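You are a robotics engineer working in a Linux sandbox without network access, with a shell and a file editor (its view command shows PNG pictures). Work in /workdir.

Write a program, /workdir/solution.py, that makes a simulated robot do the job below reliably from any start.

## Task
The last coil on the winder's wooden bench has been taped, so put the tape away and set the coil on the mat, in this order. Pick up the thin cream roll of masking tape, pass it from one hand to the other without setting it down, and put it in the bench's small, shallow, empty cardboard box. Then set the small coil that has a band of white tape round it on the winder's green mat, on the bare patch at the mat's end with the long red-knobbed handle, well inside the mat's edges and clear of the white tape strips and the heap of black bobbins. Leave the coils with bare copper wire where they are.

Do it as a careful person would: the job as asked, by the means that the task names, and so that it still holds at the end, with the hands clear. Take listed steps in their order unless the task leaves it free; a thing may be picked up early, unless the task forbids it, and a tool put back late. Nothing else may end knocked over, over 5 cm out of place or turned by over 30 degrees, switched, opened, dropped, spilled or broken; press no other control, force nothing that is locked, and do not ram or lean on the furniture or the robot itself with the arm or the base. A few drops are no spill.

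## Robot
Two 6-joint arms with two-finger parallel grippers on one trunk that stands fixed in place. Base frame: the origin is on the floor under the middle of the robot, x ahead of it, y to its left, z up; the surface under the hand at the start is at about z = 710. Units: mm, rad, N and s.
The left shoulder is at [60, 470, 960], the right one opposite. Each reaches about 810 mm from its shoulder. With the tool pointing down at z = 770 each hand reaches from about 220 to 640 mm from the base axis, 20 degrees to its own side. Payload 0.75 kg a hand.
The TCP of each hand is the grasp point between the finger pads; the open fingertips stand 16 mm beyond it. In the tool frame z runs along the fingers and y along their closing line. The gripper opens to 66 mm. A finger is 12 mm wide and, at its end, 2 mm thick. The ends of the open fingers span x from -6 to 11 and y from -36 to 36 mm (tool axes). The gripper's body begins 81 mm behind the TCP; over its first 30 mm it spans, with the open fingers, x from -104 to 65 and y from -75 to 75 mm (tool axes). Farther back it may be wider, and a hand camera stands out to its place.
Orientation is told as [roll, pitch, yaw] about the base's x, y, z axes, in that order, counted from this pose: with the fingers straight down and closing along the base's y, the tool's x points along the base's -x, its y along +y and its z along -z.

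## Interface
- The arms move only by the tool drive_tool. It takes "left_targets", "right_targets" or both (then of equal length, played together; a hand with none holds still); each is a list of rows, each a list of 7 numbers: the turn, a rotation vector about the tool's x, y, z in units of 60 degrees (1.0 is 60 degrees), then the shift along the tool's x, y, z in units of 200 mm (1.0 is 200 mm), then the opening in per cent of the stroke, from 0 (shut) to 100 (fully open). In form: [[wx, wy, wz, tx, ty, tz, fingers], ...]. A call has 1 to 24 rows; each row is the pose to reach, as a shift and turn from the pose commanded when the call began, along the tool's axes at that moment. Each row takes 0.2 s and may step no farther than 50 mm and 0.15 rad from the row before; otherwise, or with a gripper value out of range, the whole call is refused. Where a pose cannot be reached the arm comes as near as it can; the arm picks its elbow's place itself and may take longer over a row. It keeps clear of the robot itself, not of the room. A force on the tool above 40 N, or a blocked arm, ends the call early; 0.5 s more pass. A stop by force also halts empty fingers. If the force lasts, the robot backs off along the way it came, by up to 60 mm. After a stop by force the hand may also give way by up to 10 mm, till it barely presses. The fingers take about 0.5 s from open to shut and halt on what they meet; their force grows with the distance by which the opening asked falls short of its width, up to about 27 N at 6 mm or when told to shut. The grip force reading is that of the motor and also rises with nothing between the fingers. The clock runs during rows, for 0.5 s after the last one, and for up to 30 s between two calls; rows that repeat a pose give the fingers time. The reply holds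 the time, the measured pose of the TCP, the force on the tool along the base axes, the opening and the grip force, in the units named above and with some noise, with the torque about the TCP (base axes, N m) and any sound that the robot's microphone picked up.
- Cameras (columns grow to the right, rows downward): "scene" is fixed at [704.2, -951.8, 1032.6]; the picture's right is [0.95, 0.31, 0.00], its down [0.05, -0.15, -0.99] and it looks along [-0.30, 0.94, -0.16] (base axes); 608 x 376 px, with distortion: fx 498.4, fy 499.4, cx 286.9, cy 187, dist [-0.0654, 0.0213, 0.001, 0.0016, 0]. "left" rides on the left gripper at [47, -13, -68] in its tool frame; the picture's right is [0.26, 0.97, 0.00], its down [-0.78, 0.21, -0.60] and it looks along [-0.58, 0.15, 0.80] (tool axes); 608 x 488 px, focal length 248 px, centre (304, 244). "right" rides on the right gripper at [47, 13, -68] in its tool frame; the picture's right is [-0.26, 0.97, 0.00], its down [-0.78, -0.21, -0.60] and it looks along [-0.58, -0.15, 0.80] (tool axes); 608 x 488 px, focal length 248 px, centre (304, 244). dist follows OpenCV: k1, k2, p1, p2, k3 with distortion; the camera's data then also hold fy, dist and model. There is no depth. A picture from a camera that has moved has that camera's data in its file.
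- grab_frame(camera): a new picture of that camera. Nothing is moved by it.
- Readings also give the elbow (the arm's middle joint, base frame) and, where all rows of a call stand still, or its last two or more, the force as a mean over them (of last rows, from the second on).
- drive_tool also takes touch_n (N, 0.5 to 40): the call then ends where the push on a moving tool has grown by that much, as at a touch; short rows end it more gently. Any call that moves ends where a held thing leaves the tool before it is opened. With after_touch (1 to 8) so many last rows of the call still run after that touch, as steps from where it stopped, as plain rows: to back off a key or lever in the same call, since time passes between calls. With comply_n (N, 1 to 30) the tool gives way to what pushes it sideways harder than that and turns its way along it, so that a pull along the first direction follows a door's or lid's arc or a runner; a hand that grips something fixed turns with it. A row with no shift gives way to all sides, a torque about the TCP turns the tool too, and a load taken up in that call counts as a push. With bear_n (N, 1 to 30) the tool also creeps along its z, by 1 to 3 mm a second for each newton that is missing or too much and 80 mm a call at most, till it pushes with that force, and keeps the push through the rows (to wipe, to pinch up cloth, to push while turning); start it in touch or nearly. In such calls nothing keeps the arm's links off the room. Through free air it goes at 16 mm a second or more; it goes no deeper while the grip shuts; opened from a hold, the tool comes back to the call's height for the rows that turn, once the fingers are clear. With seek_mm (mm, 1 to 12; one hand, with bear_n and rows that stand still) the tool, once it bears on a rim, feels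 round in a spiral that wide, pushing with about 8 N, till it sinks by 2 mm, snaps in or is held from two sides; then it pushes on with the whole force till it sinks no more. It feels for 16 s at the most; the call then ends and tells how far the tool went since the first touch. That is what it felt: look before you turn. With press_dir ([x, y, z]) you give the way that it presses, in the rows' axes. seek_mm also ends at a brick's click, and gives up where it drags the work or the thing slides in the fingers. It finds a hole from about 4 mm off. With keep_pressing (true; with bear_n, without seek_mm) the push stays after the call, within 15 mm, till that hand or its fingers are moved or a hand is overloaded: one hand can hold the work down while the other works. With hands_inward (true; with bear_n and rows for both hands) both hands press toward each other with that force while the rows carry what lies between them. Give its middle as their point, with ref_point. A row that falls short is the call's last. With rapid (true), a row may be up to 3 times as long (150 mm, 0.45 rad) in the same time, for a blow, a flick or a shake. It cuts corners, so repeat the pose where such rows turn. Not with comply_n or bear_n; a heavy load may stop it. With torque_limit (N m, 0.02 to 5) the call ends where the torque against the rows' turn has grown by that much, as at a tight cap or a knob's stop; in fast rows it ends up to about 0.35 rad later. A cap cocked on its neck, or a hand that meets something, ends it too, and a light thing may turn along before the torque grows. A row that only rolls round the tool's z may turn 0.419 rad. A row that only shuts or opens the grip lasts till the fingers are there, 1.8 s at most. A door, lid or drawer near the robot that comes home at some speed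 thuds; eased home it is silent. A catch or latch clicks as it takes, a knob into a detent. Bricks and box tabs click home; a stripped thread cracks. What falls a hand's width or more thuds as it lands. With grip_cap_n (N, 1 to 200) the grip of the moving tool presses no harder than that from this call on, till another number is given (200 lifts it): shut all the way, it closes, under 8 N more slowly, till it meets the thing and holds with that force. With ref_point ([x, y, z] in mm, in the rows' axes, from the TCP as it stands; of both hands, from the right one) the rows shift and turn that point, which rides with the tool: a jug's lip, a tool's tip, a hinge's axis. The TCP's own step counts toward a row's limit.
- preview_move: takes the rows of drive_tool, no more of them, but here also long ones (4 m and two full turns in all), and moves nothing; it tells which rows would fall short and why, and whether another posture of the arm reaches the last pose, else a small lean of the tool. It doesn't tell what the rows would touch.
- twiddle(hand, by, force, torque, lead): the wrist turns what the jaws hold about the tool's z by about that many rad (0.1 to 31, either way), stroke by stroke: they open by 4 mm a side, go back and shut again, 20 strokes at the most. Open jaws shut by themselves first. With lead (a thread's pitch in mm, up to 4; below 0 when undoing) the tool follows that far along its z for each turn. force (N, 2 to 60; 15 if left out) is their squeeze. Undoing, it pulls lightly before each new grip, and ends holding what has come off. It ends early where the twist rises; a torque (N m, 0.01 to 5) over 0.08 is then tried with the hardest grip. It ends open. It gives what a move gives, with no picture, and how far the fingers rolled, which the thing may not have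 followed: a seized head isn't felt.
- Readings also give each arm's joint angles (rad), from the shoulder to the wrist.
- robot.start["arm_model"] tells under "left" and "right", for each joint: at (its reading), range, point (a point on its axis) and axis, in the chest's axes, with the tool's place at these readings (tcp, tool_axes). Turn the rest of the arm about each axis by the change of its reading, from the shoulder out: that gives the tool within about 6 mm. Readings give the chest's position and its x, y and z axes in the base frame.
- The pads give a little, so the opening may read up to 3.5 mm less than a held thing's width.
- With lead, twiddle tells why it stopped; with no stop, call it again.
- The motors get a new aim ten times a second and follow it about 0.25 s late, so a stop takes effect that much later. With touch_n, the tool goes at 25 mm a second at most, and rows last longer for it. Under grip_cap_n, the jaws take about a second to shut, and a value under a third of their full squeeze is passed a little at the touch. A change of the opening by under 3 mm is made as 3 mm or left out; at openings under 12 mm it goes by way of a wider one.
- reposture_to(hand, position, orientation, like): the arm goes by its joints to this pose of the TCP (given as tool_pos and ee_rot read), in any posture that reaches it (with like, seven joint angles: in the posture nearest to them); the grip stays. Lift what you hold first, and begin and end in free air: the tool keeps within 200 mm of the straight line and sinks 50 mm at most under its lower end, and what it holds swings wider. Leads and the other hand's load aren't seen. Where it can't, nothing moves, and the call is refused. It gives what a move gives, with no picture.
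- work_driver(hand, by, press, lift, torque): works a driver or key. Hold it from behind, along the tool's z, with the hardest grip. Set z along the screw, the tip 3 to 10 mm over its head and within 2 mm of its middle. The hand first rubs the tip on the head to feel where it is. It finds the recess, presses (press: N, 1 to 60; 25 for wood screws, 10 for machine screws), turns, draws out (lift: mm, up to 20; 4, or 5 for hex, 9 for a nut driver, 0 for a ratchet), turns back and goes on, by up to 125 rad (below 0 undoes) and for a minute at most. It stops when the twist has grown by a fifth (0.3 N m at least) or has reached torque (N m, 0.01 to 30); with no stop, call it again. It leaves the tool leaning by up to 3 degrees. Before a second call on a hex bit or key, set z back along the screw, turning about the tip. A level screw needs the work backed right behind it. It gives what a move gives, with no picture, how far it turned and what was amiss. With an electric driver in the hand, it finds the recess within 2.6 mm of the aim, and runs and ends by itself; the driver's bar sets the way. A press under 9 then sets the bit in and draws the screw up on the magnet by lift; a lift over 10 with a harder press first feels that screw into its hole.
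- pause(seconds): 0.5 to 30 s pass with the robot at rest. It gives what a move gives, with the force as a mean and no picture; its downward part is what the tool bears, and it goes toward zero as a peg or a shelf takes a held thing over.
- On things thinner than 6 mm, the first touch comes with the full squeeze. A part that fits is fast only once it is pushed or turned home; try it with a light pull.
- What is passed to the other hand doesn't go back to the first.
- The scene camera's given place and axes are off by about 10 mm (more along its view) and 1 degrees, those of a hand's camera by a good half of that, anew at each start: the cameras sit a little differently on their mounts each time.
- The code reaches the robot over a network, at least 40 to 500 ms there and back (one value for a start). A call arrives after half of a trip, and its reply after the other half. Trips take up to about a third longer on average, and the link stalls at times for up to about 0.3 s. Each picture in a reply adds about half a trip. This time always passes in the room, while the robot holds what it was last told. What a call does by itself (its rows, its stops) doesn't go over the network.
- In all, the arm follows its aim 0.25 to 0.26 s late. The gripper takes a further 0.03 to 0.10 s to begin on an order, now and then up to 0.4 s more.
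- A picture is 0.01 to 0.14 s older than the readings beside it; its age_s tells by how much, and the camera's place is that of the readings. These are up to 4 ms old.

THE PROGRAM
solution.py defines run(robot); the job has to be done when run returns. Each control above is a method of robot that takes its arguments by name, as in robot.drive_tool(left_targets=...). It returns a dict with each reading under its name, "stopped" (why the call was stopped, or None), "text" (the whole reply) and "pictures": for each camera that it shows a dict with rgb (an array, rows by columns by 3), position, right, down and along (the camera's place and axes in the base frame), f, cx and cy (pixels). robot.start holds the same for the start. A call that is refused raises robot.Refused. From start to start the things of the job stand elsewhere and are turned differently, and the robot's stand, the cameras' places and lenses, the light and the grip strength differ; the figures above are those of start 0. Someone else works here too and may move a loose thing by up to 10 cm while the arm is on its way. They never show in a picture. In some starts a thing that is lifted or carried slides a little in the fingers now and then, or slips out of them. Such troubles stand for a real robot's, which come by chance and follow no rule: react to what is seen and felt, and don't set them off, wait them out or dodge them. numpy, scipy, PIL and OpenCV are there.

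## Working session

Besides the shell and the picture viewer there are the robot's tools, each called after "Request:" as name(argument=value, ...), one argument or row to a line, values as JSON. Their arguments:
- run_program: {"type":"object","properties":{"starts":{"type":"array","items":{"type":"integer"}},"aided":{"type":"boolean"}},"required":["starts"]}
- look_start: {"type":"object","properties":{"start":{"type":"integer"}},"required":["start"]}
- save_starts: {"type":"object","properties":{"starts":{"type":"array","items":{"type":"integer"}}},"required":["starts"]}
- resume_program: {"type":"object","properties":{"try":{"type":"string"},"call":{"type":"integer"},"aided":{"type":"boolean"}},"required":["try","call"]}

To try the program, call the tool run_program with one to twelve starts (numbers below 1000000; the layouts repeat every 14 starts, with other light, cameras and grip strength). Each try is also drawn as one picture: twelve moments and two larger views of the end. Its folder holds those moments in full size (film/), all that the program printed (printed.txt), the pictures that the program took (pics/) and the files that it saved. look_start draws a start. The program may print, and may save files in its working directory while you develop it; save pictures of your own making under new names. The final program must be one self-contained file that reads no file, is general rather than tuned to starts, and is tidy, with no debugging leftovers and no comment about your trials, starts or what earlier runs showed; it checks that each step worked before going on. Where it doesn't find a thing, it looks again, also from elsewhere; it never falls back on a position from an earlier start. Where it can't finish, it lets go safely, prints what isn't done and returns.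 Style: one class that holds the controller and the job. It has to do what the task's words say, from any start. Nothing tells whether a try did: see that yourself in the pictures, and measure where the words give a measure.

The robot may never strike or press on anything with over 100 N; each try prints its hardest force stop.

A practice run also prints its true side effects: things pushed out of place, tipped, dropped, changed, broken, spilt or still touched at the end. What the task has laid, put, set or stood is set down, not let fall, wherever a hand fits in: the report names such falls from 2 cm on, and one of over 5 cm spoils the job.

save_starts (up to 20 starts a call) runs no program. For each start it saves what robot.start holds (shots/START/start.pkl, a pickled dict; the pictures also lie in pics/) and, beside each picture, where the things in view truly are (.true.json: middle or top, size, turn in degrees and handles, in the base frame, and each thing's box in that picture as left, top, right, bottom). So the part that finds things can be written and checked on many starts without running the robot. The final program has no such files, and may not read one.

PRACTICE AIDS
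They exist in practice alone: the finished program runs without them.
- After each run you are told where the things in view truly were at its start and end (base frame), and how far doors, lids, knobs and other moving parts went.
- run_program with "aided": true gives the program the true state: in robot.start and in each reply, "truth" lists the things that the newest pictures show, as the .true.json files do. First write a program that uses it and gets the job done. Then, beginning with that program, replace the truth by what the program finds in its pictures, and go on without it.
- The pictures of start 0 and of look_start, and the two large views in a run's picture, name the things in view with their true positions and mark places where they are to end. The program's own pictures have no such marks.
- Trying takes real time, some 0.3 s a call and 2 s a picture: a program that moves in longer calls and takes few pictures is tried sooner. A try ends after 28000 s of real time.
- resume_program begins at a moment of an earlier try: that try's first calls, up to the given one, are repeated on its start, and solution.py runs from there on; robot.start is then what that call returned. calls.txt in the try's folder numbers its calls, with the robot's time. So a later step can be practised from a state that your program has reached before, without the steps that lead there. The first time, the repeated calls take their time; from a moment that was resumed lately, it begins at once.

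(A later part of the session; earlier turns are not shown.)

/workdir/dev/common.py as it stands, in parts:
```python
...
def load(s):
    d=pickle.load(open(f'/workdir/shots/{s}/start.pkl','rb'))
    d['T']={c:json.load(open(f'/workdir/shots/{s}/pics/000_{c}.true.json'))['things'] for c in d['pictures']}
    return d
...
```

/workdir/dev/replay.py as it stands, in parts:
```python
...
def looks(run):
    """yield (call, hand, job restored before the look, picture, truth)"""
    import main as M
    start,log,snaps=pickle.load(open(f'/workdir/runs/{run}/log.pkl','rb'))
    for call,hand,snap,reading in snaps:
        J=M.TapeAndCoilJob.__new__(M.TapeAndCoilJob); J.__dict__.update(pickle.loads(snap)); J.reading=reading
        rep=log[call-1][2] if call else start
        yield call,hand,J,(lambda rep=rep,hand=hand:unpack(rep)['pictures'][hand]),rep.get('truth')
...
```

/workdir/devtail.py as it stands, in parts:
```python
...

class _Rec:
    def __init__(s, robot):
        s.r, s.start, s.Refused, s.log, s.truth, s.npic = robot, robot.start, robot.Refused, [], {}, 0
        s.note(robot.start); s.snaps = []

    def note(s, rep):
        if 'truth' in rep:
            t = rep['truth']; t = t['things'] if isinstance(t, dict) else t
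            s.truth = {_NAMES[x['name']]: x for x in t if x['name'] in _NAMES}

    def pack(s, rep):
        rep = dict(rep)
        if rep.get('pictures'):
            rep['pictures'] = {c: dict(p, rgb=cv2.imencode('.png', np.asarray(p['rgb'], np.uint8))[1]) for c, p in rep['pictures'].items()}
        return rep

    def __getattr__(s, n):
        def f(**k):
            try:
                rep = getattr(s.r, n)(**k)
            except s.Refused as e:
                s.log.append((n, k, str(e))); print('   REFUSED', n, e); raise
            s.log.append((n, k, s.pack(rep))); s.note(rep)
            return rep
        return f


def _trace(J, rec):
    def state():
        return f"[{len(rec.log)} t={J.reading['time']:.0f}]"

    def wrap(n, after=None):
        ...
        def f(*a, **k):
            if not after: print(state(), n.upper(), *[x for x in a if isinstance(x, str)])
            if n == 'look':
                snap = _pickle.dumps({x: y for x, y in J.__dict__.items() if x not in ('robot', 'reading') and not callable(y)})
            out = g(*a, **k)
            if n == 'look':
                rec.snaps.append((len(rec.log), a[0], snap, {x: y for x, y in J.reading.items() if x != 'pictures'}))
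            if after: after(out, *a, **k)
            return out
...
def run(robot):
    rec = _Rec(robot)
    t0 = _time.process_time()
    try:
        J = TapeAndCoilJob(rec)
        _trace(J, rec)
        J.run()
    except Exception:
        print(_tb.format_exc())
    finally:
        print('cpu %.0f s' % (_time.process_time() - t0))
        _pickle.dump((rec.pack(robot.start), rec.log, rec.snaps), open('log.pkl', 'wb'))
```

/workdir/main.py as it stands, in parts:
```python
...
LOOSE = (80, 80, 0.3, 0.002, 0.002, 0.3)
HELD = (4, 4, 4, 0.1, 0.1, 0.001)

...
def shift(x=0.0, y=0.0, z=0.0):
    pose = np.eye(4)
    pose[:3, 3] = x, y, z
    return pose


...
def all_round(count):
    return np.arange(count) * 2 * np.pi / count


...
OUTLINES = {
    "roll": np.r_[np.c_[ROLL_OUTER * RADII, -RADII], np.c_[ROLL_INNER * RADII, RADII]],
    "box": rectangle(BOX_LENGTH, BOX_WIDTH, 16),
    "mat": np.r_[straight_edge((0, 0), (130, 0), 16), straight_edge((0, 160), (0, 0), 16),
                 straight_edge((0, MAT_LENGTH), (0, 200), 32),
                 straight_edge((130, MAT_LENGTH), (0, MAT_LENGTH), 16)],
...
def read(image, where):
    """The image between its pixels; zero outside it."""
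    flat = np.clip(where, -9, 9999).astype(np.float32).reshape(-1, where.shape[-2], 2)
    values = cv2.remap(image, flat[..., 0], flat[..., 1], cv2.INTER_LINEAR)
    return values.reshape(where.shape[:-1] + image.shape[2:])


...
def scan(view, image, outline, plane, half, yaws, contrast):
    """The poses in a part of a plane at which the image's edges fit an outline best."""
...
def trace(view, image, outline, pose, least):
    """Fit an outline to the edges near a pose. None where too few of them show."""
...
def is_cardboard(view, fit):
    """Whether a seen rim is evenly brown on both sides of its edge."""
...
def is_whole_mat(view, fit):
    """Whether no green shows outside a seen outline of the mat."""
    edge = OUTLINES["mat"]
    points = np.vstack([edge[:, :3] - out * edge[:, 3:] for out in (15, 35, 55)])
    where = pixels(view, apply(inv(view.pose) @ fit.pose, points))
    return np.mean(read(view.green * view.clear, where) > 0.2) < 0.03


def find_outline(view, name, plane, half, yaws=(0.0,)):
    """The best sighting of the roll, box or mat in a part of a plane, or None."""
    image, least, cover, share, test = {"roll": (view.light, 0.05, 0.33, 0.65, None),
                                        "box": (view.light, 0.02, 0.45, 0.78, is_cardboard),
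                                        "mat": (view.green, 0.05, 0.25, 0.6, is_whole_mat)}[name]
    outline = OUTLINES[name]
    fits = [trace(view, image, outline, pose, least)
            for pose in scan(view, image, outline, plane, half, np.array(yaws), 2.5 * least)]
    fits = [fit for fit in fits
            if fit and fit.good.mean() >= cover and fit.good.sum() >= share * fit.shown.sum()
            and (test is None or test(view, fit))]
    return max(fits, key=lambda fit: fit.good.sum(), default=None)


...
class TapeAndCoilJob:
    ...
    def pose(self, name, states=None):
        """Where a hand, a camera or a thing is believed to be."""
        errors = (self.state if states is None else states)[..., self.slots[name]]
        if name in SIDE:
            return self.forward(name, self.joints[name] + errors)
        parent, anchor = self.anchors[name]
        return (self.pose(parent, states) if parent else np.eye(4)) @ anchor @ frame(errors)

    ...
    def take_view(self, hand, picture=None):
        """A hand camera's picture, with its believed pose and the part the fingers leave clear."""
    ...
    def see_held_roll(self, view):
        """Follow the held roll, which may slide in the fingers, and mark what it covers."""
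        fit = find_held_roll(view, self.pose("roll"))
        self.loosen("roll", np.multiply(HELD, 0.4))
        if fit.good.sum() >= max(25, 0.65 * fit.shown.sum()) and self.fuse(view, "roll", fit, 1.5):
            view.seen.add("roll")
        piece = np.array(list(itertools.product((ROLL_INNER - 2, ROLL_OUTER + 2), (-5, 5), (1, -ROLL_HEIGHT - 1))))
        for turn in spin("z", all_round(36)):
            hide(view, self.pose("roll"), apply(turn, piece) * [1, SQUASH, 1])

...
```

View /workdir/pics/a.png

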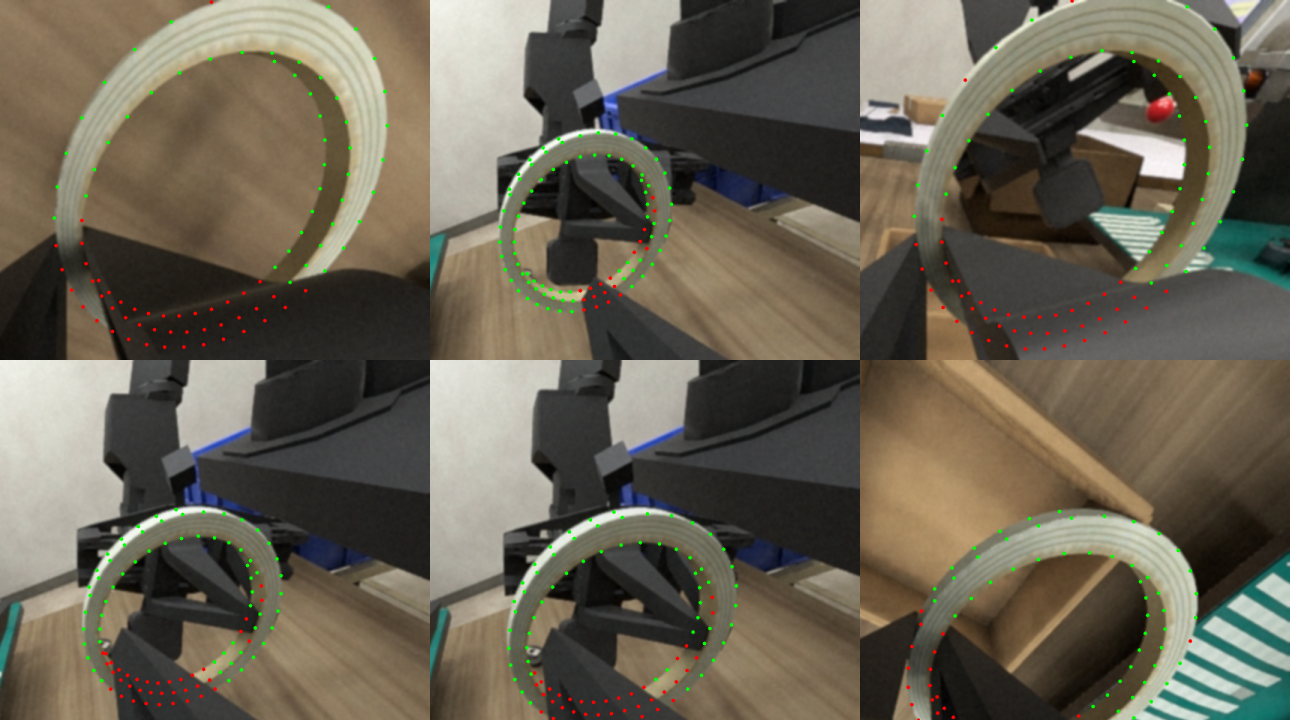

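```bash
cd /workdir && python - <<'EOF'
s=open('main.py').read()
s=s.replace("max(25, 0.65 * fit.shown.sum())","max(25, 0.78 * fit.shown.sum())")
s=s.replace("HELD = (4, 4, 4, 0.1, 0.1, 0.001)","HELD = (4, 1.5, 4, 0.07, 0.15, 0.01)")
s=s.replace("return max(fits, key=lambda fit: fit.good.sum(), default=None)","return max(fits, key=lambda fit: 3 * fit.good.sum() - 2 * fit.shown.sum(), default=None)")
open('main.py','w').write(s)
EOF
cat > dev/t_box.py <<'EOF'
import sys,time; sys.path[:0]=['dev','.']
from replay import *
import main as M
from numpy.linalg import inv
name=sys.argv[2]
for call,hand,J,pic,truth in looks(sys.argv[1]):
    if call in map(int,sys.argv[3:]):
        v=J.take_view(hand,pic()); O=M.OUTLINES[name]
        if 'roll' in J.load.values(): J.see_held_roll(v)
        img,least,plane,half,yaws={'box':(v.light,.02,J.pose('mat')@M.shift(-170,290,-20),(220,330),M.all_round(90)[:45]),'roll':(v.light,.05,J.pose('mat')@M.shift(-170,290,-82),(260,380),np.zeros(1)),'mat':(v.green,.05,J.pose('mat'),(60,60),np.linspace(-.1,.1,21))}[name]
        for p in M.scan(v,img,O,plane,half,yaws,2.5*least):
            f=M.trace(v,img,O,p,least)
            if f: print(call,hand,f.good.sum(),f.shown.sum(),f.pose[:3,3],f.pose[:2,2],np.degrees(np.arctan2(f.pose[1,0],f.pose[0,0])).round(),M.is_cardboard(v,f) if name=='box' else M.is_whole_mat(v,f) if name=='mat' else '')
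EOF
python dev/t_box.py 006_start10 box 9 48;  python dev/t_box.py 006_start10 mat 9 68; cat main.py devtail.py > solution.py
```

```text
9 left 35 43 [387.97 165.78 780.53] [-0.01  0.  ] 90.0 True
9 left 36 43 [387.98 165.98 781.03] [-0.01 -0.  ] 90.0 True
9 left 25 52 [362.77 165.18 779.25] [-0.04  0.01] 91.0 True
9 left 34 35 [408.22 150.41 785.2 ] [-0.01  0.03] 0.0 True
48 left 29 31 [412.78 150.08 780.46] [ 0.01 -0.01] -0.0 True
48 left 23 34 [409.8  143.87 778.09] [-0.05  0.04] 1.0 True
48 left 23 30 [411.56 142.25 779.33] [-0.02 -0.01] -0.0 True
48 left 20 30 [390.97 130.56 777.64] [-0.02 -0.02] 89.0 True
9 left 16 21 [ 523.96 -298.89  806.5 ] [ 0.01 -0.04] -1.0 True
9 left 17 21 [ 538.25 -300.14  804.08] [ 0.   -0.02] -0.0 True
9 left 16 21 [ 517.32 -298.27  807.12] [ 0.01 -0.05] -1.0 True
9 left 17 21 [ 532.5  -299.66  805.39] [ 0.   -0.03] -0.0 True
```

Request:
run_program(
  starts=[0,1,2,3],
  aided=true,
)

```text
start 0: the program ran to its end; ended at 235 s after 77 calls; force stops 0; side effects: none; picture: runs/010_start0/film.png
truly, at the start (base frame, mm): started masking tape roll middle [550.0, -203.0, 714.0], turned -63.0 degrees; empty packing box middle [328.0, 27.0, 745.0], turned -28.0 degrees; taped coil middle [428.0, -291.0, 719.0], turned -122.0 degrees; green mat top [655.0, -305.0, 800.0], turned -90.0 degrees; tape strip middle [610.0, 17.0, 800.0], turned -87.0 degrees; tape strip middle [609.0, -27.0, 800.0], turned -86.0 degrees; tape strip middle [609.0, -41.0, 800.0], turned -86.0 degrees; wound coil middle [698.0, -326.0, 937.0], turned -90.0 degrees; wound coil middle [698.0, 74.0, 937.0], turned -90.0 degrees; wound coil middle [698.0, -26.0, 937.0], turned -90.0 degrees; loosely wound reject coil middle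 [259.0, -420.0, 719.0], turned -90.0 degrees; tape strip end middle [678.0, 23.0, 805.0], turned to 71.7 degrees (shut 0.0, open 110.0); wound coil middle [698.0, 174.0, 937.0], turned -90.0 degrees; wound coil middle [698.0, -126.0, 937.0], turned -90.0 degrees; tape strip end middle [681.0, -62.0, 800.0], turned to -0.0 degrees (shut 0.0, open 110.0); wound coil middle [698.0, -226.0, 937.0], turned -90.0 degrees
truly, at the end (base frame, mm): started masking tape roll middle [335.0, 20.0, 718.0], turned 174.0 degrees; empty packing box middle [328.0, 27.0, 745.0], turned -28.0 degrees; taped coil middle [655.0, -308.0, 809.0], turned -31.0 degrees; green mat top [655.0, -305.0, 800.0], turned -90.0 degrees; tape strip middle [607.0, -225.0, 800.0], turned -85.0 degrees; loosely wound reject coil middle [259.0, -420.0, 719.0], turned -90.0 degrees; tape strip middle [608.0, -203.0, 800.0], turned -85.0 degrees; wound coil middle [698.0, -326.0, 937.0], turned -90.0 degrees; tape strip length middle [620.0, -224.0, 800.0], turned to -0.1 degrees (shut 0.0, open 110.0); brown scrap box middle [603.0, 356.0, 780.0], turned -86.0 degrees; tape strip length middle [620.0, -202.0, 800.0], turned to -0.1 degrees (shut 0.0, open 110.0); tape strip length middle [632.0, -223.0, 800.0], turned to 0.1 degrees (shut 0.0, open 110.0); wound coil middle [698.0, -226.0, 937.0], turned -90.0 degrees; tape strip length middle [632.0, -201.0, 800.0], turned to 0.1 degrees (shut 0.0, open 110.0); tape strip length middle [643.0, -222.0, 800.0], turned to 0.0 degrees (shut 0.0, open 110.0); tape strip length middle [644.0, -200.0, 800.0], turned to -0.0 degrees (shut 0.0, open 110.0)
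truly, parts that move: tape strip end turns from 0 (shut) to 110 (open) degrees: 71.7 at the start, 71.7 to 71.7 on the way, 71.7 at the end; tape strip end turns from 0 (shut) to 110 (open) degrees: -0 at the start, -0 to -0 on the way, -0 at the end; turret clamp lever turns from 0 (shut) to 55 (open) degrees: -0 at the start, -0 to -0 on the way, -0 at the end; emergency stop knob slides from 0 (shut) to 7 (open) mm: 0 at the start, 0 to 0 on the way, 0 at the end; red stop button slides from 0 (shut) to 4 (open) mm: -0 at the start, -0 to -0 on the way, -0 at the end; green start button slides from 0 (shut) to 4 (open) mm: -0 at the start, -0 to -0 on the way, -0 at the end; tape strip length turns from 0 (shut) to 110 (open) degrees: -0.1 at the start, -0.1 to -0.1 on the way, -0.1 at the end; tape strip length turns from 0 (shut) to 110 (open) degrees: -0.1 at the start, -0.1 to -0.1 on the way, -0.1 at the end
miss [-0.5 -0.1 -0.2] F [4.0, -6.0, -4.7] w 6.2 T 
[51 t=154]   grip left 20 -> 20.4 0.0 F [6.1, -10.5, -4.8]
[52 t=159]   move left [298.7  22.7 846.3] miss [ 1.5 -0.6  2.5] F [4.0, -3.6, 0.2] w 20.4  
[53 t=162]   grip left 66.0 -> 66.0 0.0 F [-2.4, 4.3, -1.7]
[54 t=162]   look left ['box', 'roll'] roll[-1.2 -1.1  2.5]tilt180 box[-1.7 -1.5  3.7] mat[-9.7 -2.3  3.6] z713.6  c[ 421.7 -294.3]0.65/0.09/4
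[54 t=162] PICK_COIL right
[54 t=162] INSPECT
[55 t=169]   move left [ 368.9  319.4 1001.2] miss [-1.1 -0.6  1.2] F [0.2, -0.6, -0.1] w 66.0  
[56 t=174]   move right [ 356.7 -320.   767.9] miss [-0.3  1.1  0.2] F [-2.3, -0.7, -3.0] w 66.0  
[57 t=174]   look right [] roll[-1.2 -1.1  2.5]tilt180 box[-1.7 -1.5  3.7] mat[-9.7 -2.3  3.6] z713.6  c[ 424.  -293.5]0.82/0.0/8
[58 t=181]   move right [ 429.  -286.7  786.4] miss [1.  0.  0.3] F [1.2, 1.1, -2.2] w 66.0  
[59 t=181]   look right [] roll[-1.2 -1.1  2.5]tilt180 box[-1.6 -1.5  3.7] mat[-9.7 -2.3  3.6] z713.6  c[ 425.5 -292.1]0.73/0.0/8
[60 t=185]   move right [ 430.1 -285.4  758.3] miss [ 0.6 -0.1 -0.7] F [6.8, 5.0, -2.8] w 66.0  
[61 t=185]   look right [] roll[-1.2 -1.1  2.5]tilt180 box[-1.6 -1.5  3.7] coil[-2.5 -1.1  4.1] mat[-9.6 -2.3  3.6] z713.6  c[ 426.3 -291.3]0.75/0.0/8
[62 t=188]   grip right 50 -> 50.0 0.0 F [4.7, 4.2, -2.1]
[63 t=191]   move right [ 429.2 -284.6  730.9] miss [-0.8  0.1 -0.1] F [-5.9, -4.6, -0.8] w 50.0  
[64 t=194]   grip right 0 -> 22.4 26.4 F [1.5, 1.5, 0.3]
[65 t=197]   move right [ 428.9 -284.3  776.6] miss [-0.5  0.1  0.6] F [-2.8, -1.5, -1.3] w 22.4  
[65 t=197] SET_COIL right
[67 t=205]   move right [ 566.  -310.2  865.2] miss [-0.9 -1.2 -0.8] F [-1.8, -0.7, -2.1] w 22.4  
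[68 t=205]   look right ['mat'] roll[-1.  -1.4  2.3]tilt180 box[-1.4 -1.9  3.4] coil[-6.2 -1.7  2.3]tilt1 mat[-7.7 -2.3  3.3] z713.3 
[69 t=211]   move right [ 638.9 -310.6  843.9] miss [ 0.2 -1.7 -1.8] F [17.6, 7.2, -0.9] w 22.2  
[70 t=213]   move right [ 637.8 -308.8  827.1] miss [-0.9  0.1 -3.6] F [5.7, 2.7, -2.1] w 22.2  
[71 t=216]   move right [ 639.7 -308.8  820.7] miss [1.  0.1 4. ] F [-16.4, -7.3, -1.6] w 22.2 T 
[72 t=218]   grip right 44 -> 44.2 0.0 F [2.7, 1.4, 1.0]
[73 t=222]   move right [ 622.2 -297.9  864.2] miss [ 0.2 -0.1  2.2] F [0.4, -0.1, -2.7] w 44.2  
[74 t=224]   grip right 66.0 -> 66.0 0.0 F [-4.8, -2.7, -3.1]
Done: the tape is in the box and the taped coil is on the mat.
[77 t=234]   move right [ 370.3 -320.8 1000.6] miss [ 0.3 -0.8  0.6] F [7.6, 1.5, 1.9] w 66.0  
cpu 11 s

start 1: the program ran to its end; ended at 192 s after 76 calls; force stops 0; side effects: none; picture: runs/010_start1/film.png
truly, at the start (base frame, mm): started masking tape roll middle [558.0, -154.0, 714.0], turned 64.0 degrees; empty packing box middle [372.0, 112.0, 745.0], turned 98.0 degrees; taped coil middle [512.0, -253.0, 719.0], turned -85.0 degrees; green mat top [655.0, -255.0, 800.0], turned -90.0 degrees; tape strip middle [609.0, 9.0, 800.0], turned -86.0 degrees; tape strip middle [609.0, -6.0, 800.0], turned -86.0 degrees; tape strip middle [607.0, -20.0, 800.0], turned -86.0 degrees; tape strip middle [607.0, -35.0, 800.0], turned -86.0 degrees; tape strip middle [608.0, 98.0, 800.0], turned -87.0 degrees; tape strip length middle [619.0, 39.0, 800.0], turned to -0.1 degrees (shut 0.0, open 110.0); tape strip middle [607.0, 112.0, 800.0], turned -87.0 degrees; tape strip length middle [621.0, 10.0, 800.0], turned to -0.1 degrees (shut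 0.0, open 110.0); tape strip middle [610.0, -49.0, 800.0], turned -86.0 degrees; tape strip length middle [619.0, -19.0, 800.0], turned to -0.1 degrees (shut 0.0, open 110.0); tape strip middle [609.0, -63.0, 800.0], turned -87.0 degrees; tape strip middle [610.0, -78.0, 800.0], turned -87.0 degrees
truly, at the end (base frame, mm): started masking tape roll middle [373.0, 119.0, 718.0], turned -77.0 degrees; empty packing box middle [372.0, 112.0, 745.0], turned 98.0 degrees; taped coil middle [653.0, -261.0, 809.0], turned -35.0 degrees; green mat top [655.0, -255.0, 800.0], turned -90.0 degrees; loosely wound reject coil middle [477.0, -370.0, 719.0], turned -90.0 degrees; tape strip middle [607.0, 213.0, 800.0], turned -86.0 degrees; tape strip middle [609.0, 199.0, 800.0], turned -86.0 degrees; brown scrap box middle [603.0, 406.0, 780.0], turned -86.0 degrees; tape strip length middle [619.0, 214.0, 800.0], turned to -0.1 degrees (shut 0.0, open 110.0); tape strip middle [610.0, 185.0, 800.0], turned -86.0 degrees; wound coil middle [698.0, -276.0, 937.0], turned -90.0 degrees; tape strip length middle [621.0, 200.0, 800.0], turned to -0.1 degrees (shut 0.0, open 110.0); tape strip length middle [631.0, 215.0, 800.0], turned to 0.1 degrees (shut 0.0, open 110.0); tape strip middle [609.0, 170.0, 800.0], turned -86.0 degrees; tape strip length middle [622.0, 185.0, 800.0], turned to -0.1 degrees (shut 0.0, open 110.0); tape strip length middle [633.0, 200.0, 800.0], turned to 0.1 degrees (shut 0.0, open 110.0)
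truly, parts that move: tape strip length turns from 0 (shut) to 110 (open) degrees: -0.1 at the start, -0.1 to -0.1 on the way, -0.1 at the end; tape strip length turns from 0 (shut) to 110 (open) degrees: -0.1 at the start, -0.1 to -0.1 on the way, -0.1 at the end; tape strip length turns from 0 (shut) to 110 (open) degrees: -0.1 at the start, -0.1 to -0.1 on the way, -0.1 at the end; turret clamp lever turns from 0 (shut) to 55 (open) degrees: -0 at the start, -0 to -0 on the way, -0 at the end; red stop button slides from 0 (shut) to 4 (open) mm: -0 at the start, -0 to -0 on the way, -0 at the end; yellow reset button slides from 0 (shut) to 4 (open) mm: -0 at the start, -0 to -0 on the way, -0 at the end; green start button slides from 0 (shut) to 4 (open) mm: -0 at the start, -0 to -0 on the way, -0 at the end; tape strip length turns from 0 (shut) to 110 (open) degrees: 0.1 at the start, 0.1 to 0.1 on the way, 0.1 at the end
34.2] miss [ 1.3 -2.5  2. ] F [1.8, -3.5, 0.1] w 6.3 T 
[50 t=124]   grip left 20 -> 19.5 0.0 F [6.4, -8.5, -2.0]
[51 t=128]   move left [384.   80.  847.7] miss [-0.3 -1.3  3.8] F [-3.0, 3.3, -0.1] w 19.5  
[52 t=130]   grip left 66.0 -> 66.0 0.1 F [-5.1, 8.1, -1.7]
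[53 t=130]   look left ['box', 'mat', 'roll'] roll[-5.8  0.3  0.1]tilt180 box[-5.   0.8  1.2] mat[-3.8  5.3  1.1] z711.1 
[53 t=130] PICK_COIL right
[53 t=130] INSPECT
[54 t=135]   move left [ 369.5  320.2 1000.7] miss [-0.5  0.2  0.7] F [2.3, -1.3, 0.3] w 66.0  
[55 t=139]   move right [ 438.7 -277.5  764.4] miss [-1.8  0.9 -0. ] F [-8.1, -3.7, -1.6] w 65.8  
[56 t=139]   look right [] roll[-5.8  0.3  0.2]tilt180 box[-5.   0.8  1.2] mat[-3.8  5.3  1.1] z711.2  c[ 510.8 -247.8]0.71/0.01/10
[58 t=148]   move right [ 507.7 -239.8  782.6] miss [ 0.   0.7 -0.9] F [0.2, 0.2, -2.0] w 65.8  
[59 t=148]   look right [] roll[-5.8  0.3  0.2]tilt180 box[-5.   0.8  1.2] mat[-3.7  5.3  1.1] z711.2  c[ 510.9 -247. ]0.79/0.01/10
[60 t=151]   move right [ 507.2 -241.2  755.2] miss [-0.6 -1.5 -1.6] F [-8.1, -7.6, -1.5] w 65.8  
[61 t=151]   look right [] roll[-5.8  0.3  0.2]tilt180 box[-5.   0.8  1.3] coil[-1.1  5.9  1.7] mat[-3.7  5.3  1.2] z711.2  c[ 510.9 -246.3]0.79/0.01/10
[62 t=153]   grip right 50 -> 49.8 0.1 F [7.0, 3.9, -2.6]
[63 t=156]   move right [ 508.7 -237.   728.7] miss [1.1 2.2 0.1] F [8.3, 7.0, -3.8] w 49.8  
[64 t=158]   grip right 0 -> 21.2 22.3 F [-2.4, -1.4, 0.4]
[65 t=161]   move right [ 506.3 -238.2  773.6] miss [-1.5 -0.3  0.4] F [-8.1, -7.0, -1.1] w 21.2  
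[65 t=161] SET_COIL right
[66 t=165]   move right [ 568.  -250.5  864.6] miss [-1.  -1.3  1.1] F [-8.7, -6.1, -2.7] w 21.2  
[67 t=165]   look right [] roll[-5.8  0.4  0.1]tilt180 box[-4.9  0.8  1.2] coil[-5.7  9.4  0.1]tilt1 mat[-3.7  5.5  1.1] z711.1 
[68 t=170]   move right [ 638.9 -249.2  838.2] miss [-0.1  0.1 -5.3] F [17.3, 10.3, -2.0] w 21.2  
[69 t=173]   move right [ 638.9 -249.5  829.7] miss [-0.  -0.2  1.2] F [-12.2, -6.7, -3.9] w 21.2  
[70 t=176]   move right [ 639.3 -248.4  818.4] miss [0.4 0.9 3.9] F [-15.0, -8.0, -1.3] w 21.2 T 
[71 t=178]   grip right 44 -> 44.2 0.0 F [-15.8, -9.2, -1.4]
[72 t=181]   move right [ 619.  -237.5  859.8] miss [-1.   1.   1.9] F [-11.1, -5.8, -3.7] w 44.2  
[73 t=183]   grip right 66.0 -> 65.9 0.0 F [-14.3, -7.5, -1.5]
Done: the tape is in the box and the taped coil is on the mat.
[76 t=192]   move right [ 370.3 -320.4 1001.1] miss [ 0.3 -0.4  1.1] F [-1.3, -1.3, -2.8] w 65.9  
cpu 11 s

start 2: the program ran to its end; ended at 208 s after 78 calls; force stops 0; side effects: none; picture: runs/010_start2/film.png
truly, at the start (base frame, mm): started masking tape roll middle [535.0, -112.0, 714.0], turned 73.0 degrees; empty packing box middle [425.0, 210.0, 745.0], turned 30.0 degrees; taped coil middle [486.0, -210.0, 719.0], turned 12.0 degrees; green mat top [655.0, -205.0, 800.0], turned -90.0 degrees; wound coil middle [698.0, -226.0, 937.0], turned -90.0 degrees; loosely wound reject coil middle [461.0, -320.0, 719.0], turned -90.0 degrees; wound coil middle [698.0, -126.0, 937.0], turned -90.0 degrees; wound coil middle [698.0, -26.0, 937.0], turned -90.0 degrees; tape strip middle [606.0, 132.0, 800.0], turned -87.0 degrees; tape strip middle [607.0, 88.0, 800.0], turned -87.0 degrees; tape strip middle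 [610.0, 117.0, 800.0], turned -87.0 degrees; tape strip middle [609.0, 73.0, 800.0], turned -86.0 degrees; tape strip middle [608.0, 147.0, 800.0], turned -87.0 degrees; tape strip middle [607.0, 162.0, 800.0], turned -87.0 degrees; tape strip middle [609.0, 59.0, 800.0], turned -86.0 degrees; tape strip middle [609.0, 44.0, 800.0], turned -86.0 degrees
truly, at the end (base frame, mm): started masking tape roll middle [435.0, 213.0, 718.0], turned 146.0 degrees; empty packing box middle [425.0, 210.0, 745.0], turned 30.0 degrees; taped coil middle [643.0, -209.0, 809.0], turned -106.0 degrees; green mat top [655.0, -205.0, 800.0], turned -90.0 degrees; loosely wound reject coil middle [461.0, -320.0, 719.0], turned -90.0 degrees; tape strip middle [607.0, 263.0, 800.0], turned -86.0 degrees; tape strip middle [609.0, 249.0, 800.0], turned -86.0 degrees; tape strip middle [610.0, 234.0, 800.0], turned -86.0 degrees; tape strip length middle [619.0, 264.0, 800.0], turned to -0.1 degrees (shut 0.0, open 110.0); tape strip middle [609.0, 220.0, 800.0], turned -86.0 degrees; tape strip length middle [621.0, 250.0, 800.0], turned to -0.1 degrees (shut 0.0, open 110.0); tape strip middle [608.0, 206.0, 800.0], turned -86.0 degrees; tape strip length middle [622.0, 235.0, 800.0], turned to -0.1 degrees (shut 0.0, open 110.0); tape strip length middle [631.0, 265.0, 800.0], turned to 0.1 degrees (shut 0.0, open 110.0); tape strip length middle [621.0, 221.0, 800.0], turned to -0.1 degrees (shut 0.0, open 110.0); tape strip middle [609.0, 191.0, 800.0], turned -86.0 degrees
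truly, parts that move: tape strip length turns from 0 (shut) to 110 (open) degrees: -0.1 at the start, -0.1 to -0.1 on the way, -0.1 at the end; tape strip length turns from 0 (shut) to 110 (open) degrees: -0.1 at the start, -0.1 to -0.1 on the way, -0.1 at the end; tape strip length turns from 0 (shut) to 110 (open) degrees: -0.1 at the start, -0.1 to -0.1 on the way, -0.1 at the end; tape strip length turns from 0 (shut) to 110 (open) degrees: 0.1 at the start, 0.1 to 0.1 on the way, 0.1 at the end; tape strip length turns from 0 (shut) to 110 (open) degrees: -0.1 at the start, -0.1 to -0.1 on the way, -0.1 at the end; tape strip length turns from 0 (shut) to 110 (open) degrees: -0 at the start, -0 to -0 on the way, -0 at the end; tape strip length turns from 0 (shut) to 110 (open) degrees: 0 at the start, 0 to 0 on the way, 0 at the end; tape strip length turns from 0 (shut) to 110 (open) degrees: -0.1 at the start, -0.1 to -0.1 on the way, -0.1 at the end
t [416.4 187.3 732.4] miss [ 0.7 -0.4 -0.8] F [6.9, -5.2, -3.8] w 5.8 T 
[50 t=129]   grip left 20 -> 19.4 0.0 F [1.7, -2.0, -5.5]
[51 t=133]   move left [417.3 185.5 844.8] miss [ 1.4 -1.3  2.5] F [4.7, -3.7, -0.1] w 19.4  
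[52 t=135]   grip left 66.0 -> 65.5 0.0 F [1.5, 1.3, -1.1]
[53 t=135]   look left ['box', 'mat', 'roll'] roll[3.3 3.3 1.6]tilt180 box[4.6 2.  2.7] mat[5.  5.1 2.5] z712.6 
[53 t=135] PICK_COIL right
[53 t=135] INSPECT
[54 t=140]   move left [ 368.1  320.1 1000. ] miss [-1.9  0.1  0. ] F [-5.9, 1.8, -3.2] w 65.5  
[55 t=144]   move right [ 425.9 -234.2  765.8] miss [-2.2 -0.4 -0.5] F [-4.8, -2.8, -1.4] w 65.9  
[56 t=144]   look right [] roll[3.3 3.3 1.6]tilt180 box[4.6 2.  2.7] mat[5.  5.1 2.5] z712.6  c[ 491.6 -206.1]0.79/0.0/10
[58 t=152]   move right [ 494.3 -213.7  785.2] miss [0.6 0.  0.2] F [4.5, 1.3, -1.3] w 65.9  
[59 t=152]   look right [] roll[3.3 3.3 1.6]tilt180 box[4.6 2.  2.7] mat[5.1 5.1 2.5] z712.6  c[ 493.1 -206.1]0.75/0.0/10 c[ 469.2 -315.8]0.83/1.0/6
[60 t=156]   move right [ 495.5 -212.6  757.8] miss [ 0.2  1.  -0.3] F [10.1, 4.2, -3.2] w 65.9  
[61 t=156]   look right [] roll[3.3 3.3 1.6]tilt180 box[4.6 2.  2.7] coil[7.2 3.9 3.1] mat[5.1 5.1 2.6] z712.6  c[ 492.4 -206.1]0.69/0.0/10 c[ 469.2 -315.7]0.82/0.98/9
[62 t=157]   grip right 50 -> 50.0 0.0 F [10.8, 3.4, -3.1]
[63 t=160]   move right [ 495.7 -213.6  730.2] miss [1.1 0.  0.1] F [1.5, 1.7, -2.9] w 50.0  
[64 t=162]   grip right 0 -> 23.4 29.7 F [9.8, 3.5, -0.5]
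[65 t=165]   move right [ 493.8 -215.7  773.3] miss [-1.2 -2.1 -2. ] F [4.0, 0.6, -2.4] w 23.4  
[65 t=165] SET_COIL right
[68 t=181]   move right [ 569.3 -201.9  864.1] miss [-1.1  0.7 -1. ] F [7.5, 7.5, -1.0] w 23.4  
[69 t=181]   look right ['mat'] roll[3.4 3.2 1.6]tilt180 box[4.7 1.9 2.7] coil[5.7 4.  0.5] mat[5.5 4.8 2.5] z712.6 
[70 t=186]   move right [ 639.  -202.4  844.4] miss [-1.9  0.4 -0.7] F [17.6, 11.4, -0.8] w 23.4  
[71 t=188]   move right [ 640.7 -202.7  830.7] miss [-0.1  0.1  0.6] F [6.3, 4.2, 0.7] w 23.4  
[72 t=192]   move right [ 641.1 -203.   818.5] miss [ 0.2 -0.2  2.4] F [-9.4, -6.2, -2.0] w 23.4 T 
[73 t=193]   grip right 44 -> 44.3 0.1 F [11.9, 7.9, -0.7]
[74 t=196]   move right [ 619.  -196.5  856.9] miss [-1.2  0.3 -1.3] F [1.9, 1.7, -1.3] w 44.3  
[75 t=198]   grip right 66.0 -> 65.9 0.1 F [2.1, 1.7, -1.3]
Done: the tape is in the box and the taped coil is on the mat.
[78 t=208]   move right [ 370.9 -321.2 1002. ] miss [ 0.9 -1.2  2. ] F [-3.2, -1.6, -2.2] w 65.9  
cpu 10 s

start 3: the program ran to its end; ended at 377 s after 125 calls; force stops 0; side effects: tape roll is still touched; picture: runs/010_start3/film.png
truly, at the start (base frame, mm): started masking tape roll middle [503.0, -29.0, 714.0], turned -144.0 degrees; empty packing box middle [307.0, 104.0, 745.0], turned 82.0 degrees; taped coil middle [325.0, -191.0, 719.0], turned -131.0 degrees; green mat top [605.0, -205.0, 800.0], turned -90.0 degrees; wound coil middle [648.0, -226.0, 937.0], turned -90.0 degrees; tape strip middle [557.0, -125.0, 800.0], turned -85.0 degrees; wound coil middle [648.0, -126.0, 937.0], turned -90.0 degrees; tape strip middle [558.0, -103.0, 800.0], turned -85.0 degrees; tape strip length middle [570.0, -124.0, 800.0], turned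 to -0.1 degrees (shut 0.0, open 110.0); tape strip length middle [570.0, -102.0, 800.0], turned to -0.1 degrees (shut 0.0, open 110.0); tape strip middle [557.0, 88.0, 800.0], turned -87.0 degrees; tape strip length middle [582.0, -123.0, 800.0], turned to 0.1 degrees (shut 0.0, open 110.0); tape strip middle [558.0, 103.0, 800.0], turned -87.0 degrees; tape strip middle [559.0, 73.0, 800.0], turned -86.0 degrees; tape strip middle [559.0, 59.0, 800.0], turned -86.0 degrees; wound coil middle [648.0, 74.0, 937.0], turned -90.0 degrees
truly, at the end (base frame, mm): started masking tape roll middle [364.0, 356.0, 994.0], turned 31.0 degrees; empty packing box middle [307.0, 104.0, 745.0], turned 82.0 degrees; taped coil middle [325.0, -191.0, 719.0], turned -131.0 degrees; green mat top [605.0, -205.0, 800.0], turned -90.0 degrees; wound coil middle [648.0, 274.0, 937.0], turned -90.0 degrees; wound coil middle [648.0, -226.0, 937.0], turned -90.0 degrees; brown scrap box middle [553.0, 456.0, 780.0], turned -86.0 degrees; turret clamp lever middle [672.0, 370.0, 914.0], turned to -0.0 degrees (shut 0.0, open 55.0); wound coil middle [648.0, 174.0, 937.0], turned -90.0 degrees; loosely wound reject coil middle [214.0, -320.0, 719.0], turned -90.0 degrees; tape strip middle [557.0, -125.0, 800.0], turned -85.0 degrees; wound coil middle [648.0, -126.0, 937.0], turned -90.0 degrees; tape strip length middle [619.0, 181.0, 800.0], turned to -0.0 degrees (shut 0.0, open 110.0); green start button middle [704.0, 425.0, 931.0], slid to -0.0 (shut 0.0, open 4.0); tape strip end middle [632.0, 183.0, 800.0], turned to -0.0 degrees (shut 0.0, open 110.0); red stop button middle [691.0, 470.0, 933.0], slid to -0.0 (shut 0.0, open 4.0)
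truly, parts that move: tape strip length turns from 0 (shut) to 110 (open) degrees: -0.1 at the start, -0.1 to -0.1 on the way, -0.1 at the end; tape strip length turns from 0 (shut) to 110 (open) degrees: -0.1 at the start, -0.1 to -0.1 on the way, -0.1 at the end; tape strip length turns from 0 (shut) to 110 (open) degrees: 0.1 at the start, 0.1 to 0.1 on the way, 0.1 at the end; turret clamp lever turns from 0 (shut) to 55 (open) degrees: -0 at the start, -0 to -0 on the way, -0 at the end; tape strip length turns from 0 (shut) to 110 (open) degrees: 0.1 at the start, 0.1 to 0.1 on the way, 0.1 at the end; tape strip length turns from 0 (shut) to 110 (open) degrees: -0 at the start, -0 to -0 on the way, -0 at the end; tape strip length turns from 0 (shut) to 110 (open) degrees: -0.1 at the start, -0.1 to -0.1 on the way, -0.1 at the end; tape strip length turns from 0 (shut) to 110 (open) degrees: -0.1 at the start, -0.1 to -0.1 on the way, -0.1 at the end
3 held [ 4.4 36.   2.7] n [0.2 0. ]
[107 t=323]   move left [315.6  75.9 879.5] miss [-0.5 -0.9 -2.1] F [2.5, -2.6, -2.7] w 6.3  
[108 t=323]   look left ['roll'] roll[-4.5  0.1 -1. ]tilt179 box[-1.2 -1.8  2.3] mat[-9.5 -5.8  2.2] z712.3 held [ 4.2 35.8  3. ] n [-0.1 -1.1]
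[108 t=323] SEARCH box
[109 t=328]   move left [ 368.9  320.8 1000.4] miss [-1.1  0.8  0.4] F [-8.8, 3.7, -5.9] w 6.3  
[110 t=328]   look left ['roll'] roll[-1.3 -0.5 -0.8]tilt163 box[-1.2 -1.8  2.3] mat[-9.5 -5.8  2.2] z712.3 held [ 4.2 35.9  3.1] n [ 0.1 -1.1]
[111 t=334]   move left [400.7 129.3 966.5] miss [ 0.7 -0.7 -3.5] F [5.4, -4.2, -0.9] w 6.3  
[112 t=334]   look left ['box', 'roll'] roll[ 0.  -0.2 -0.3]tilt162 box[-1.  -1.8  2.3] mat[-9.5 -5.9  2.2] z712.3 held [ 4.3 35.5  2. ] n [ 0.5 -0.9]
[113 t=341]   move left [315.7  77.  883.3] miss [-0.5 -0.3  1.8] F [-2.1, 1.0, -3.6] w 6.3  
[114 t=341]   look left ['roll'] roll[-3.6 -0.7 -0.5]tilt179 box[-1.  -1.8  2.3] mat[-9.5 -5.9  2.2] z712.3 held [ 4.2 35.6  2.3] n [ 0.1 -0.8]
[114 t=341] SEARCH box
[115 t=347]   move left [ 370.   321.2 1001.2] miss [-0.   1.2  1.2] F [2.6, -0.5, -0.2] w 6.3  
[116 t=347]   look left ['roll'] roll[-0.1  0.2  0.6]tilt163 box[-1.  -1.8  2.3] mat[-9.5 -5.9  2.2] z712.3 held [ 4.2 35.8  2.3] n [ 1.  -0.6]
[117 t=353]   move left [400.4 129.5 967.2] miss [ 0.4 -0.5 -2.8] F [12.9, -13.2, 4.2] w 6.3  
[118 t=353]   look left ['box', 'roll'] roll[ 0.4 -0.5 -1.2]tilt162 box[-0.9 -1.9  2.3] mat[-9.4 -5.9  2.2] z712.3 held [ 4.4 35.7  2.5] n [ 0.  -0.7]
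[119 t=359]   move left [315.3  76.8 882.8] miss [-1.  -0.2  1.2] F [-1.7, 0.2, -2.2] w 6.3  
[120 t=359]   look left ['roll'] roll[-4.  -0.1 -1.6]tilt180 box[-0.9 -1.9  2.3] mat[-9.4 -5.9  2.2] z712.3 held [ 4.3 35.8  2.9] n [ 0.1 -1.7]
[120 t=359] SEARCH box
[121 t=365]   move left [ 370.   321.1 1000.7] miss [-0.   1.1  0.7] F [4.8, -2.4, 2.3] w 6.3  
[122 t=365]   look left ['roll'] roll[ 0.1 -0.4  0. ]tilt163 box[-0.9 -1.9  2.3] mat[-9.4 -5.9  2.2] z712.3 held [ 4.2 35.7  2.4] n [-0.2 -0.6]
[123 t=371]   move left [400.2 129.3 968. ] miss [ 0.2 -0.7 -2. ] F [13.9, -12.7, 4.9] w 6.3  
[124 t=371]   look left ['box', 'roll'] roll[ 0.1 -1.4  0.1]tilt162 box[-0.7 -2.   2.3] mat[-9.4 -6.   2.2] z712.3 held [ 4.4 35.2  1.4] n [ 0.1 -0.4]
Trouble: the box keeps moving
Not done: the tape is not put away and the coil is not on the mat (the box keeps moving).
[125 t=377]   move left [370.  320.3 999. ] miss [ 0.   0.3 -1. ] F [0.9, 0.0, -2.0] w 6.3  
cpu 28 s
```

```bash
cd /workdir && python - <<'EOF'
s=open('devtail.py').read()
s=s.replace("print(state()","_p(state()").replace("print('   REFUSED'","_p('   REFUSED'").replace("print('cpu","_p('cpu")
s=s.replace("class _Rec:","""import builtins as _b
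def _p(*a):
    with open('trace.txt', 'a') as f: _b.print(*a, file=f)
def print(*a):
    _b.print(*a); _p(*a)


class _Rec:""")
open('devtail.py','w').write(s)
EOF
grep -h -A7 LAY_ROLL runs/010_start[0123]/printed.txt | grep look | cut -c1-60 | head -9; python dev/replay.py 010_start3 108 110 112;  python dev/t_box.py 010_start3 box 108 110; grep -h -A16 PASS_ROLL runs/010_start[03]/printed.txt | sed 's/box\[.*z7/z7/'
```

```text
[46 t=140]   look left ['box', 'roll'] roll[ 2.5 -0.6  1.3]t
[48 t=144]   look left ['roll'] roll[ 2.8 -1.2  1.9]tilt179 
[43 t=109]   look left ['box', 'roll'] roll[-7.6  2.   2.7]t
[45 t=111]   look left ['box', 'roll'] roll[-8.1 -0.1  4.4]t
[47 t=115]   look left ['roll'] roll[-7.9 -0.4  4.1]tilt177 
[45 t=117]   look left ['box', 'roll'] roll[5.9 6.9 1.5]tilt
[47 t=120]   look left ['roll'] roll[6.  5.9 2.3]tilt179 box
[46 t=136]   look left ['mat', 'roll'] roll[ 3.4 -3.9 -0.2]t
[48 t=143]   look left ['box', 'roll'] roll[-0.7  0.1  1.1]t
108 left {'roll'}
110 left {'roll'}
112 left {'box', 'roll'}
108 left 24 26 [304.69  99.82 781.32] [0.   0.01] 81.0 True
108 left 24 26 [304.66  99.86 781.37] [0.   0.01] 81.0 True
108 left 24 26 [304.77  99.73 781.28] [0.   0.01] 81.0 True
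108 left 20 27 [288.26 103.8  783.75] [0.01 0.06] 81.0 True
110 left 23 49 [311.85 147.43 786.01] [-0.11 -0.06] 82.0 True
110 left 30 48 [311.81 142.72 784.7 ] [-0.03 -0.04] 82.0 True
110 left 25 54 [324.11 142.69 779.57] [-0.   -0.04] 85.0 True
110 left 26 47 [311.31 149.46 793.64] [-0.03 -0.14] 83.0 True
[23 t=63] PASS_ROLL right left
[26 t=78]   move right [364.7 -11.  931.4] miss [ 1.1  0.2 -0.5] F [0.6, 1.7, -2.1] w 6.4  
[28 t=87]   move left [436.8  74.  924.4] miss [-1.5 -2.7 -1. ] F [5.4, -1.8, -3.4] w 66.0  
[29 t=87]   look left ['box', 'mat', 'roll'] roll[-7.6 -2.3  3. ]tilt91 z712.9 held [  3.3 -36.6   8.7] n [-11.2   1.9] c[ 420.1 -293.6]0.74/0.0/4 c[ 251.2 -413.7]0.49/None/0
[30 t=90]   grip left 36 -> 36.0 0.1 F [-0.8, -0.7, -0.7]
[31 t=94]   move left [442.4  48.2 929.9] miss [ 0.2  0.3 -1.2] F [0.1, 1.1, -1.4] w 36.0  
[32 t=94]   look left ['mat', 'roll'] roll[-7.4 -1.3  2.8]tilt91 z713.0 held [  3.4 -36.5   8.8] n [-11.5   1.3]
[33 t=98]   move left [442.3  30.  932.6] miss [ 0.7 -0.2  1.6] F [7.0, -4.2, -2.5] w 36.0  
[34 t=98]   look left ['mat', 'roll'] roll[-7.5 -1.5  3.1]tilt91 z713.0 held [  3.3 -36.4   8.8] n [-11.    1.4]
[35 t=102]   move left [439.9   8.5 929.9] miss [-1.2  0.5 -1.3] F [-7.5, 3.8, -1.1] w 36.0  
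[36 t=104]   grip left 0 -> 6.2 26.5 F [-4.9, 1.9, -0.5]
[37 t=106]   grip right 32 -> 32.2 0.0 F [0.0, -0.5, -2.1]
[38 t=110]   move right [368.3 -72.3 923. ] miss [-0.3 -0.3 -1.3] F [1.4, 1.6, -4.5] w 32.2  
[39 t=112]   grip right 66.0 -> 66.0 0.1 F [-1.6, -0.5, -0.6]
[42 t=126]   move right [ 368.9 -320.4 1001.9] miss [-1.1 -0.4  1.9] F [-0.2, -1.5, -0.8] w 66.0  
[42 t=126] LAY_ROLL left
[45 t=140]   move left [297.5  22.6 887.6] miss [ 0.2 -0.4  5.2] F [1.9, -3.8, 1.0] w 6.2  
--
[23 t=61] PASS_ROLL right left
[27 t=81]   move right [314.9  -9.5 863.4] miss [-0.1  1.2 -1.1] F [-0.3, -1.5, -1.8] w 6.3  
[29 t=89]   move left [367.9  78.1 910.7] miss [-0.5 -0.2 -1.3] F [-3.7, 0.7, -0.5] w 65.9  
[30 t=89]   look left ['mat', 'roll'] roll[-8.  -4.7 -2.6]tilt89 z711.3 held [  3.4 -35.8   9.2] n [-23.5  -0.2]
[31 t=92]   grip left 36 -> 36.1 0.2 F [0.2, -1.5, -3.2]
[32 t=95]   move left [369.4  51.8 912.1] miss [ 0.5 -0.8 -0.6] F [2.9, -2.8, -1.8] w 36.1  
[33 t=95]   look left ['mat', 'roll'] roll[-7.7 -4.8 -2.6]tilt89 z711.4 held [  3.  -36.1   9.4] n [-23.9   0.1]
[34 t=99]   move left [369.5  33.8 914.7] miss [ 0.3 -0.5  0.8] F [1.2, -1.3, -0.6] w 36.1  
[35 t=99]   look left ['mat', 'roll'] roll[-7.6 -5.7 -2.7]tilt89 z711.4 held [  2.9 -35.8   8.5] n [-22.6  -0.2] c[ 205.3 -324.4]0.39/None/0
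[36 t=103]   move left [368.8  11.6 913.5] miss [-0.1 -0.2 -0.9] F [4.0, -2.5, -3.6] w 36.1  
[37 t=106]   grip left 0 -> 6.1 33.5 F [-0.1, -0.4, 0.8]
[38 t=108]   grip right 32 -> 32.1 0.1 F [-0.6, -0.9, -2.2]
[39 t=111]   move right [333.1 -66.1 848.3] miss [ 0.1 -0.6 -1. ] F [1.7, 0.5, -3.8] w 32.1  
[40 t=114]   grip right 66.0 -> 65.9 0.1 F [-0.6, -0.1, -1.9]
[43 t=127]   move right [ 371.4 -321.3 1003.6] miss [ 1.4 -1.3  3.6] F [0.0, -0.7, 0.4] w 65.9  
[43 t=127] LAY_ROLL left
[45 t=136]   move left [451.7 179.3 881. ] miss [-1.6  1.9  0.3] F [-2.1, 2.5, -1.7] w 6.3  
```

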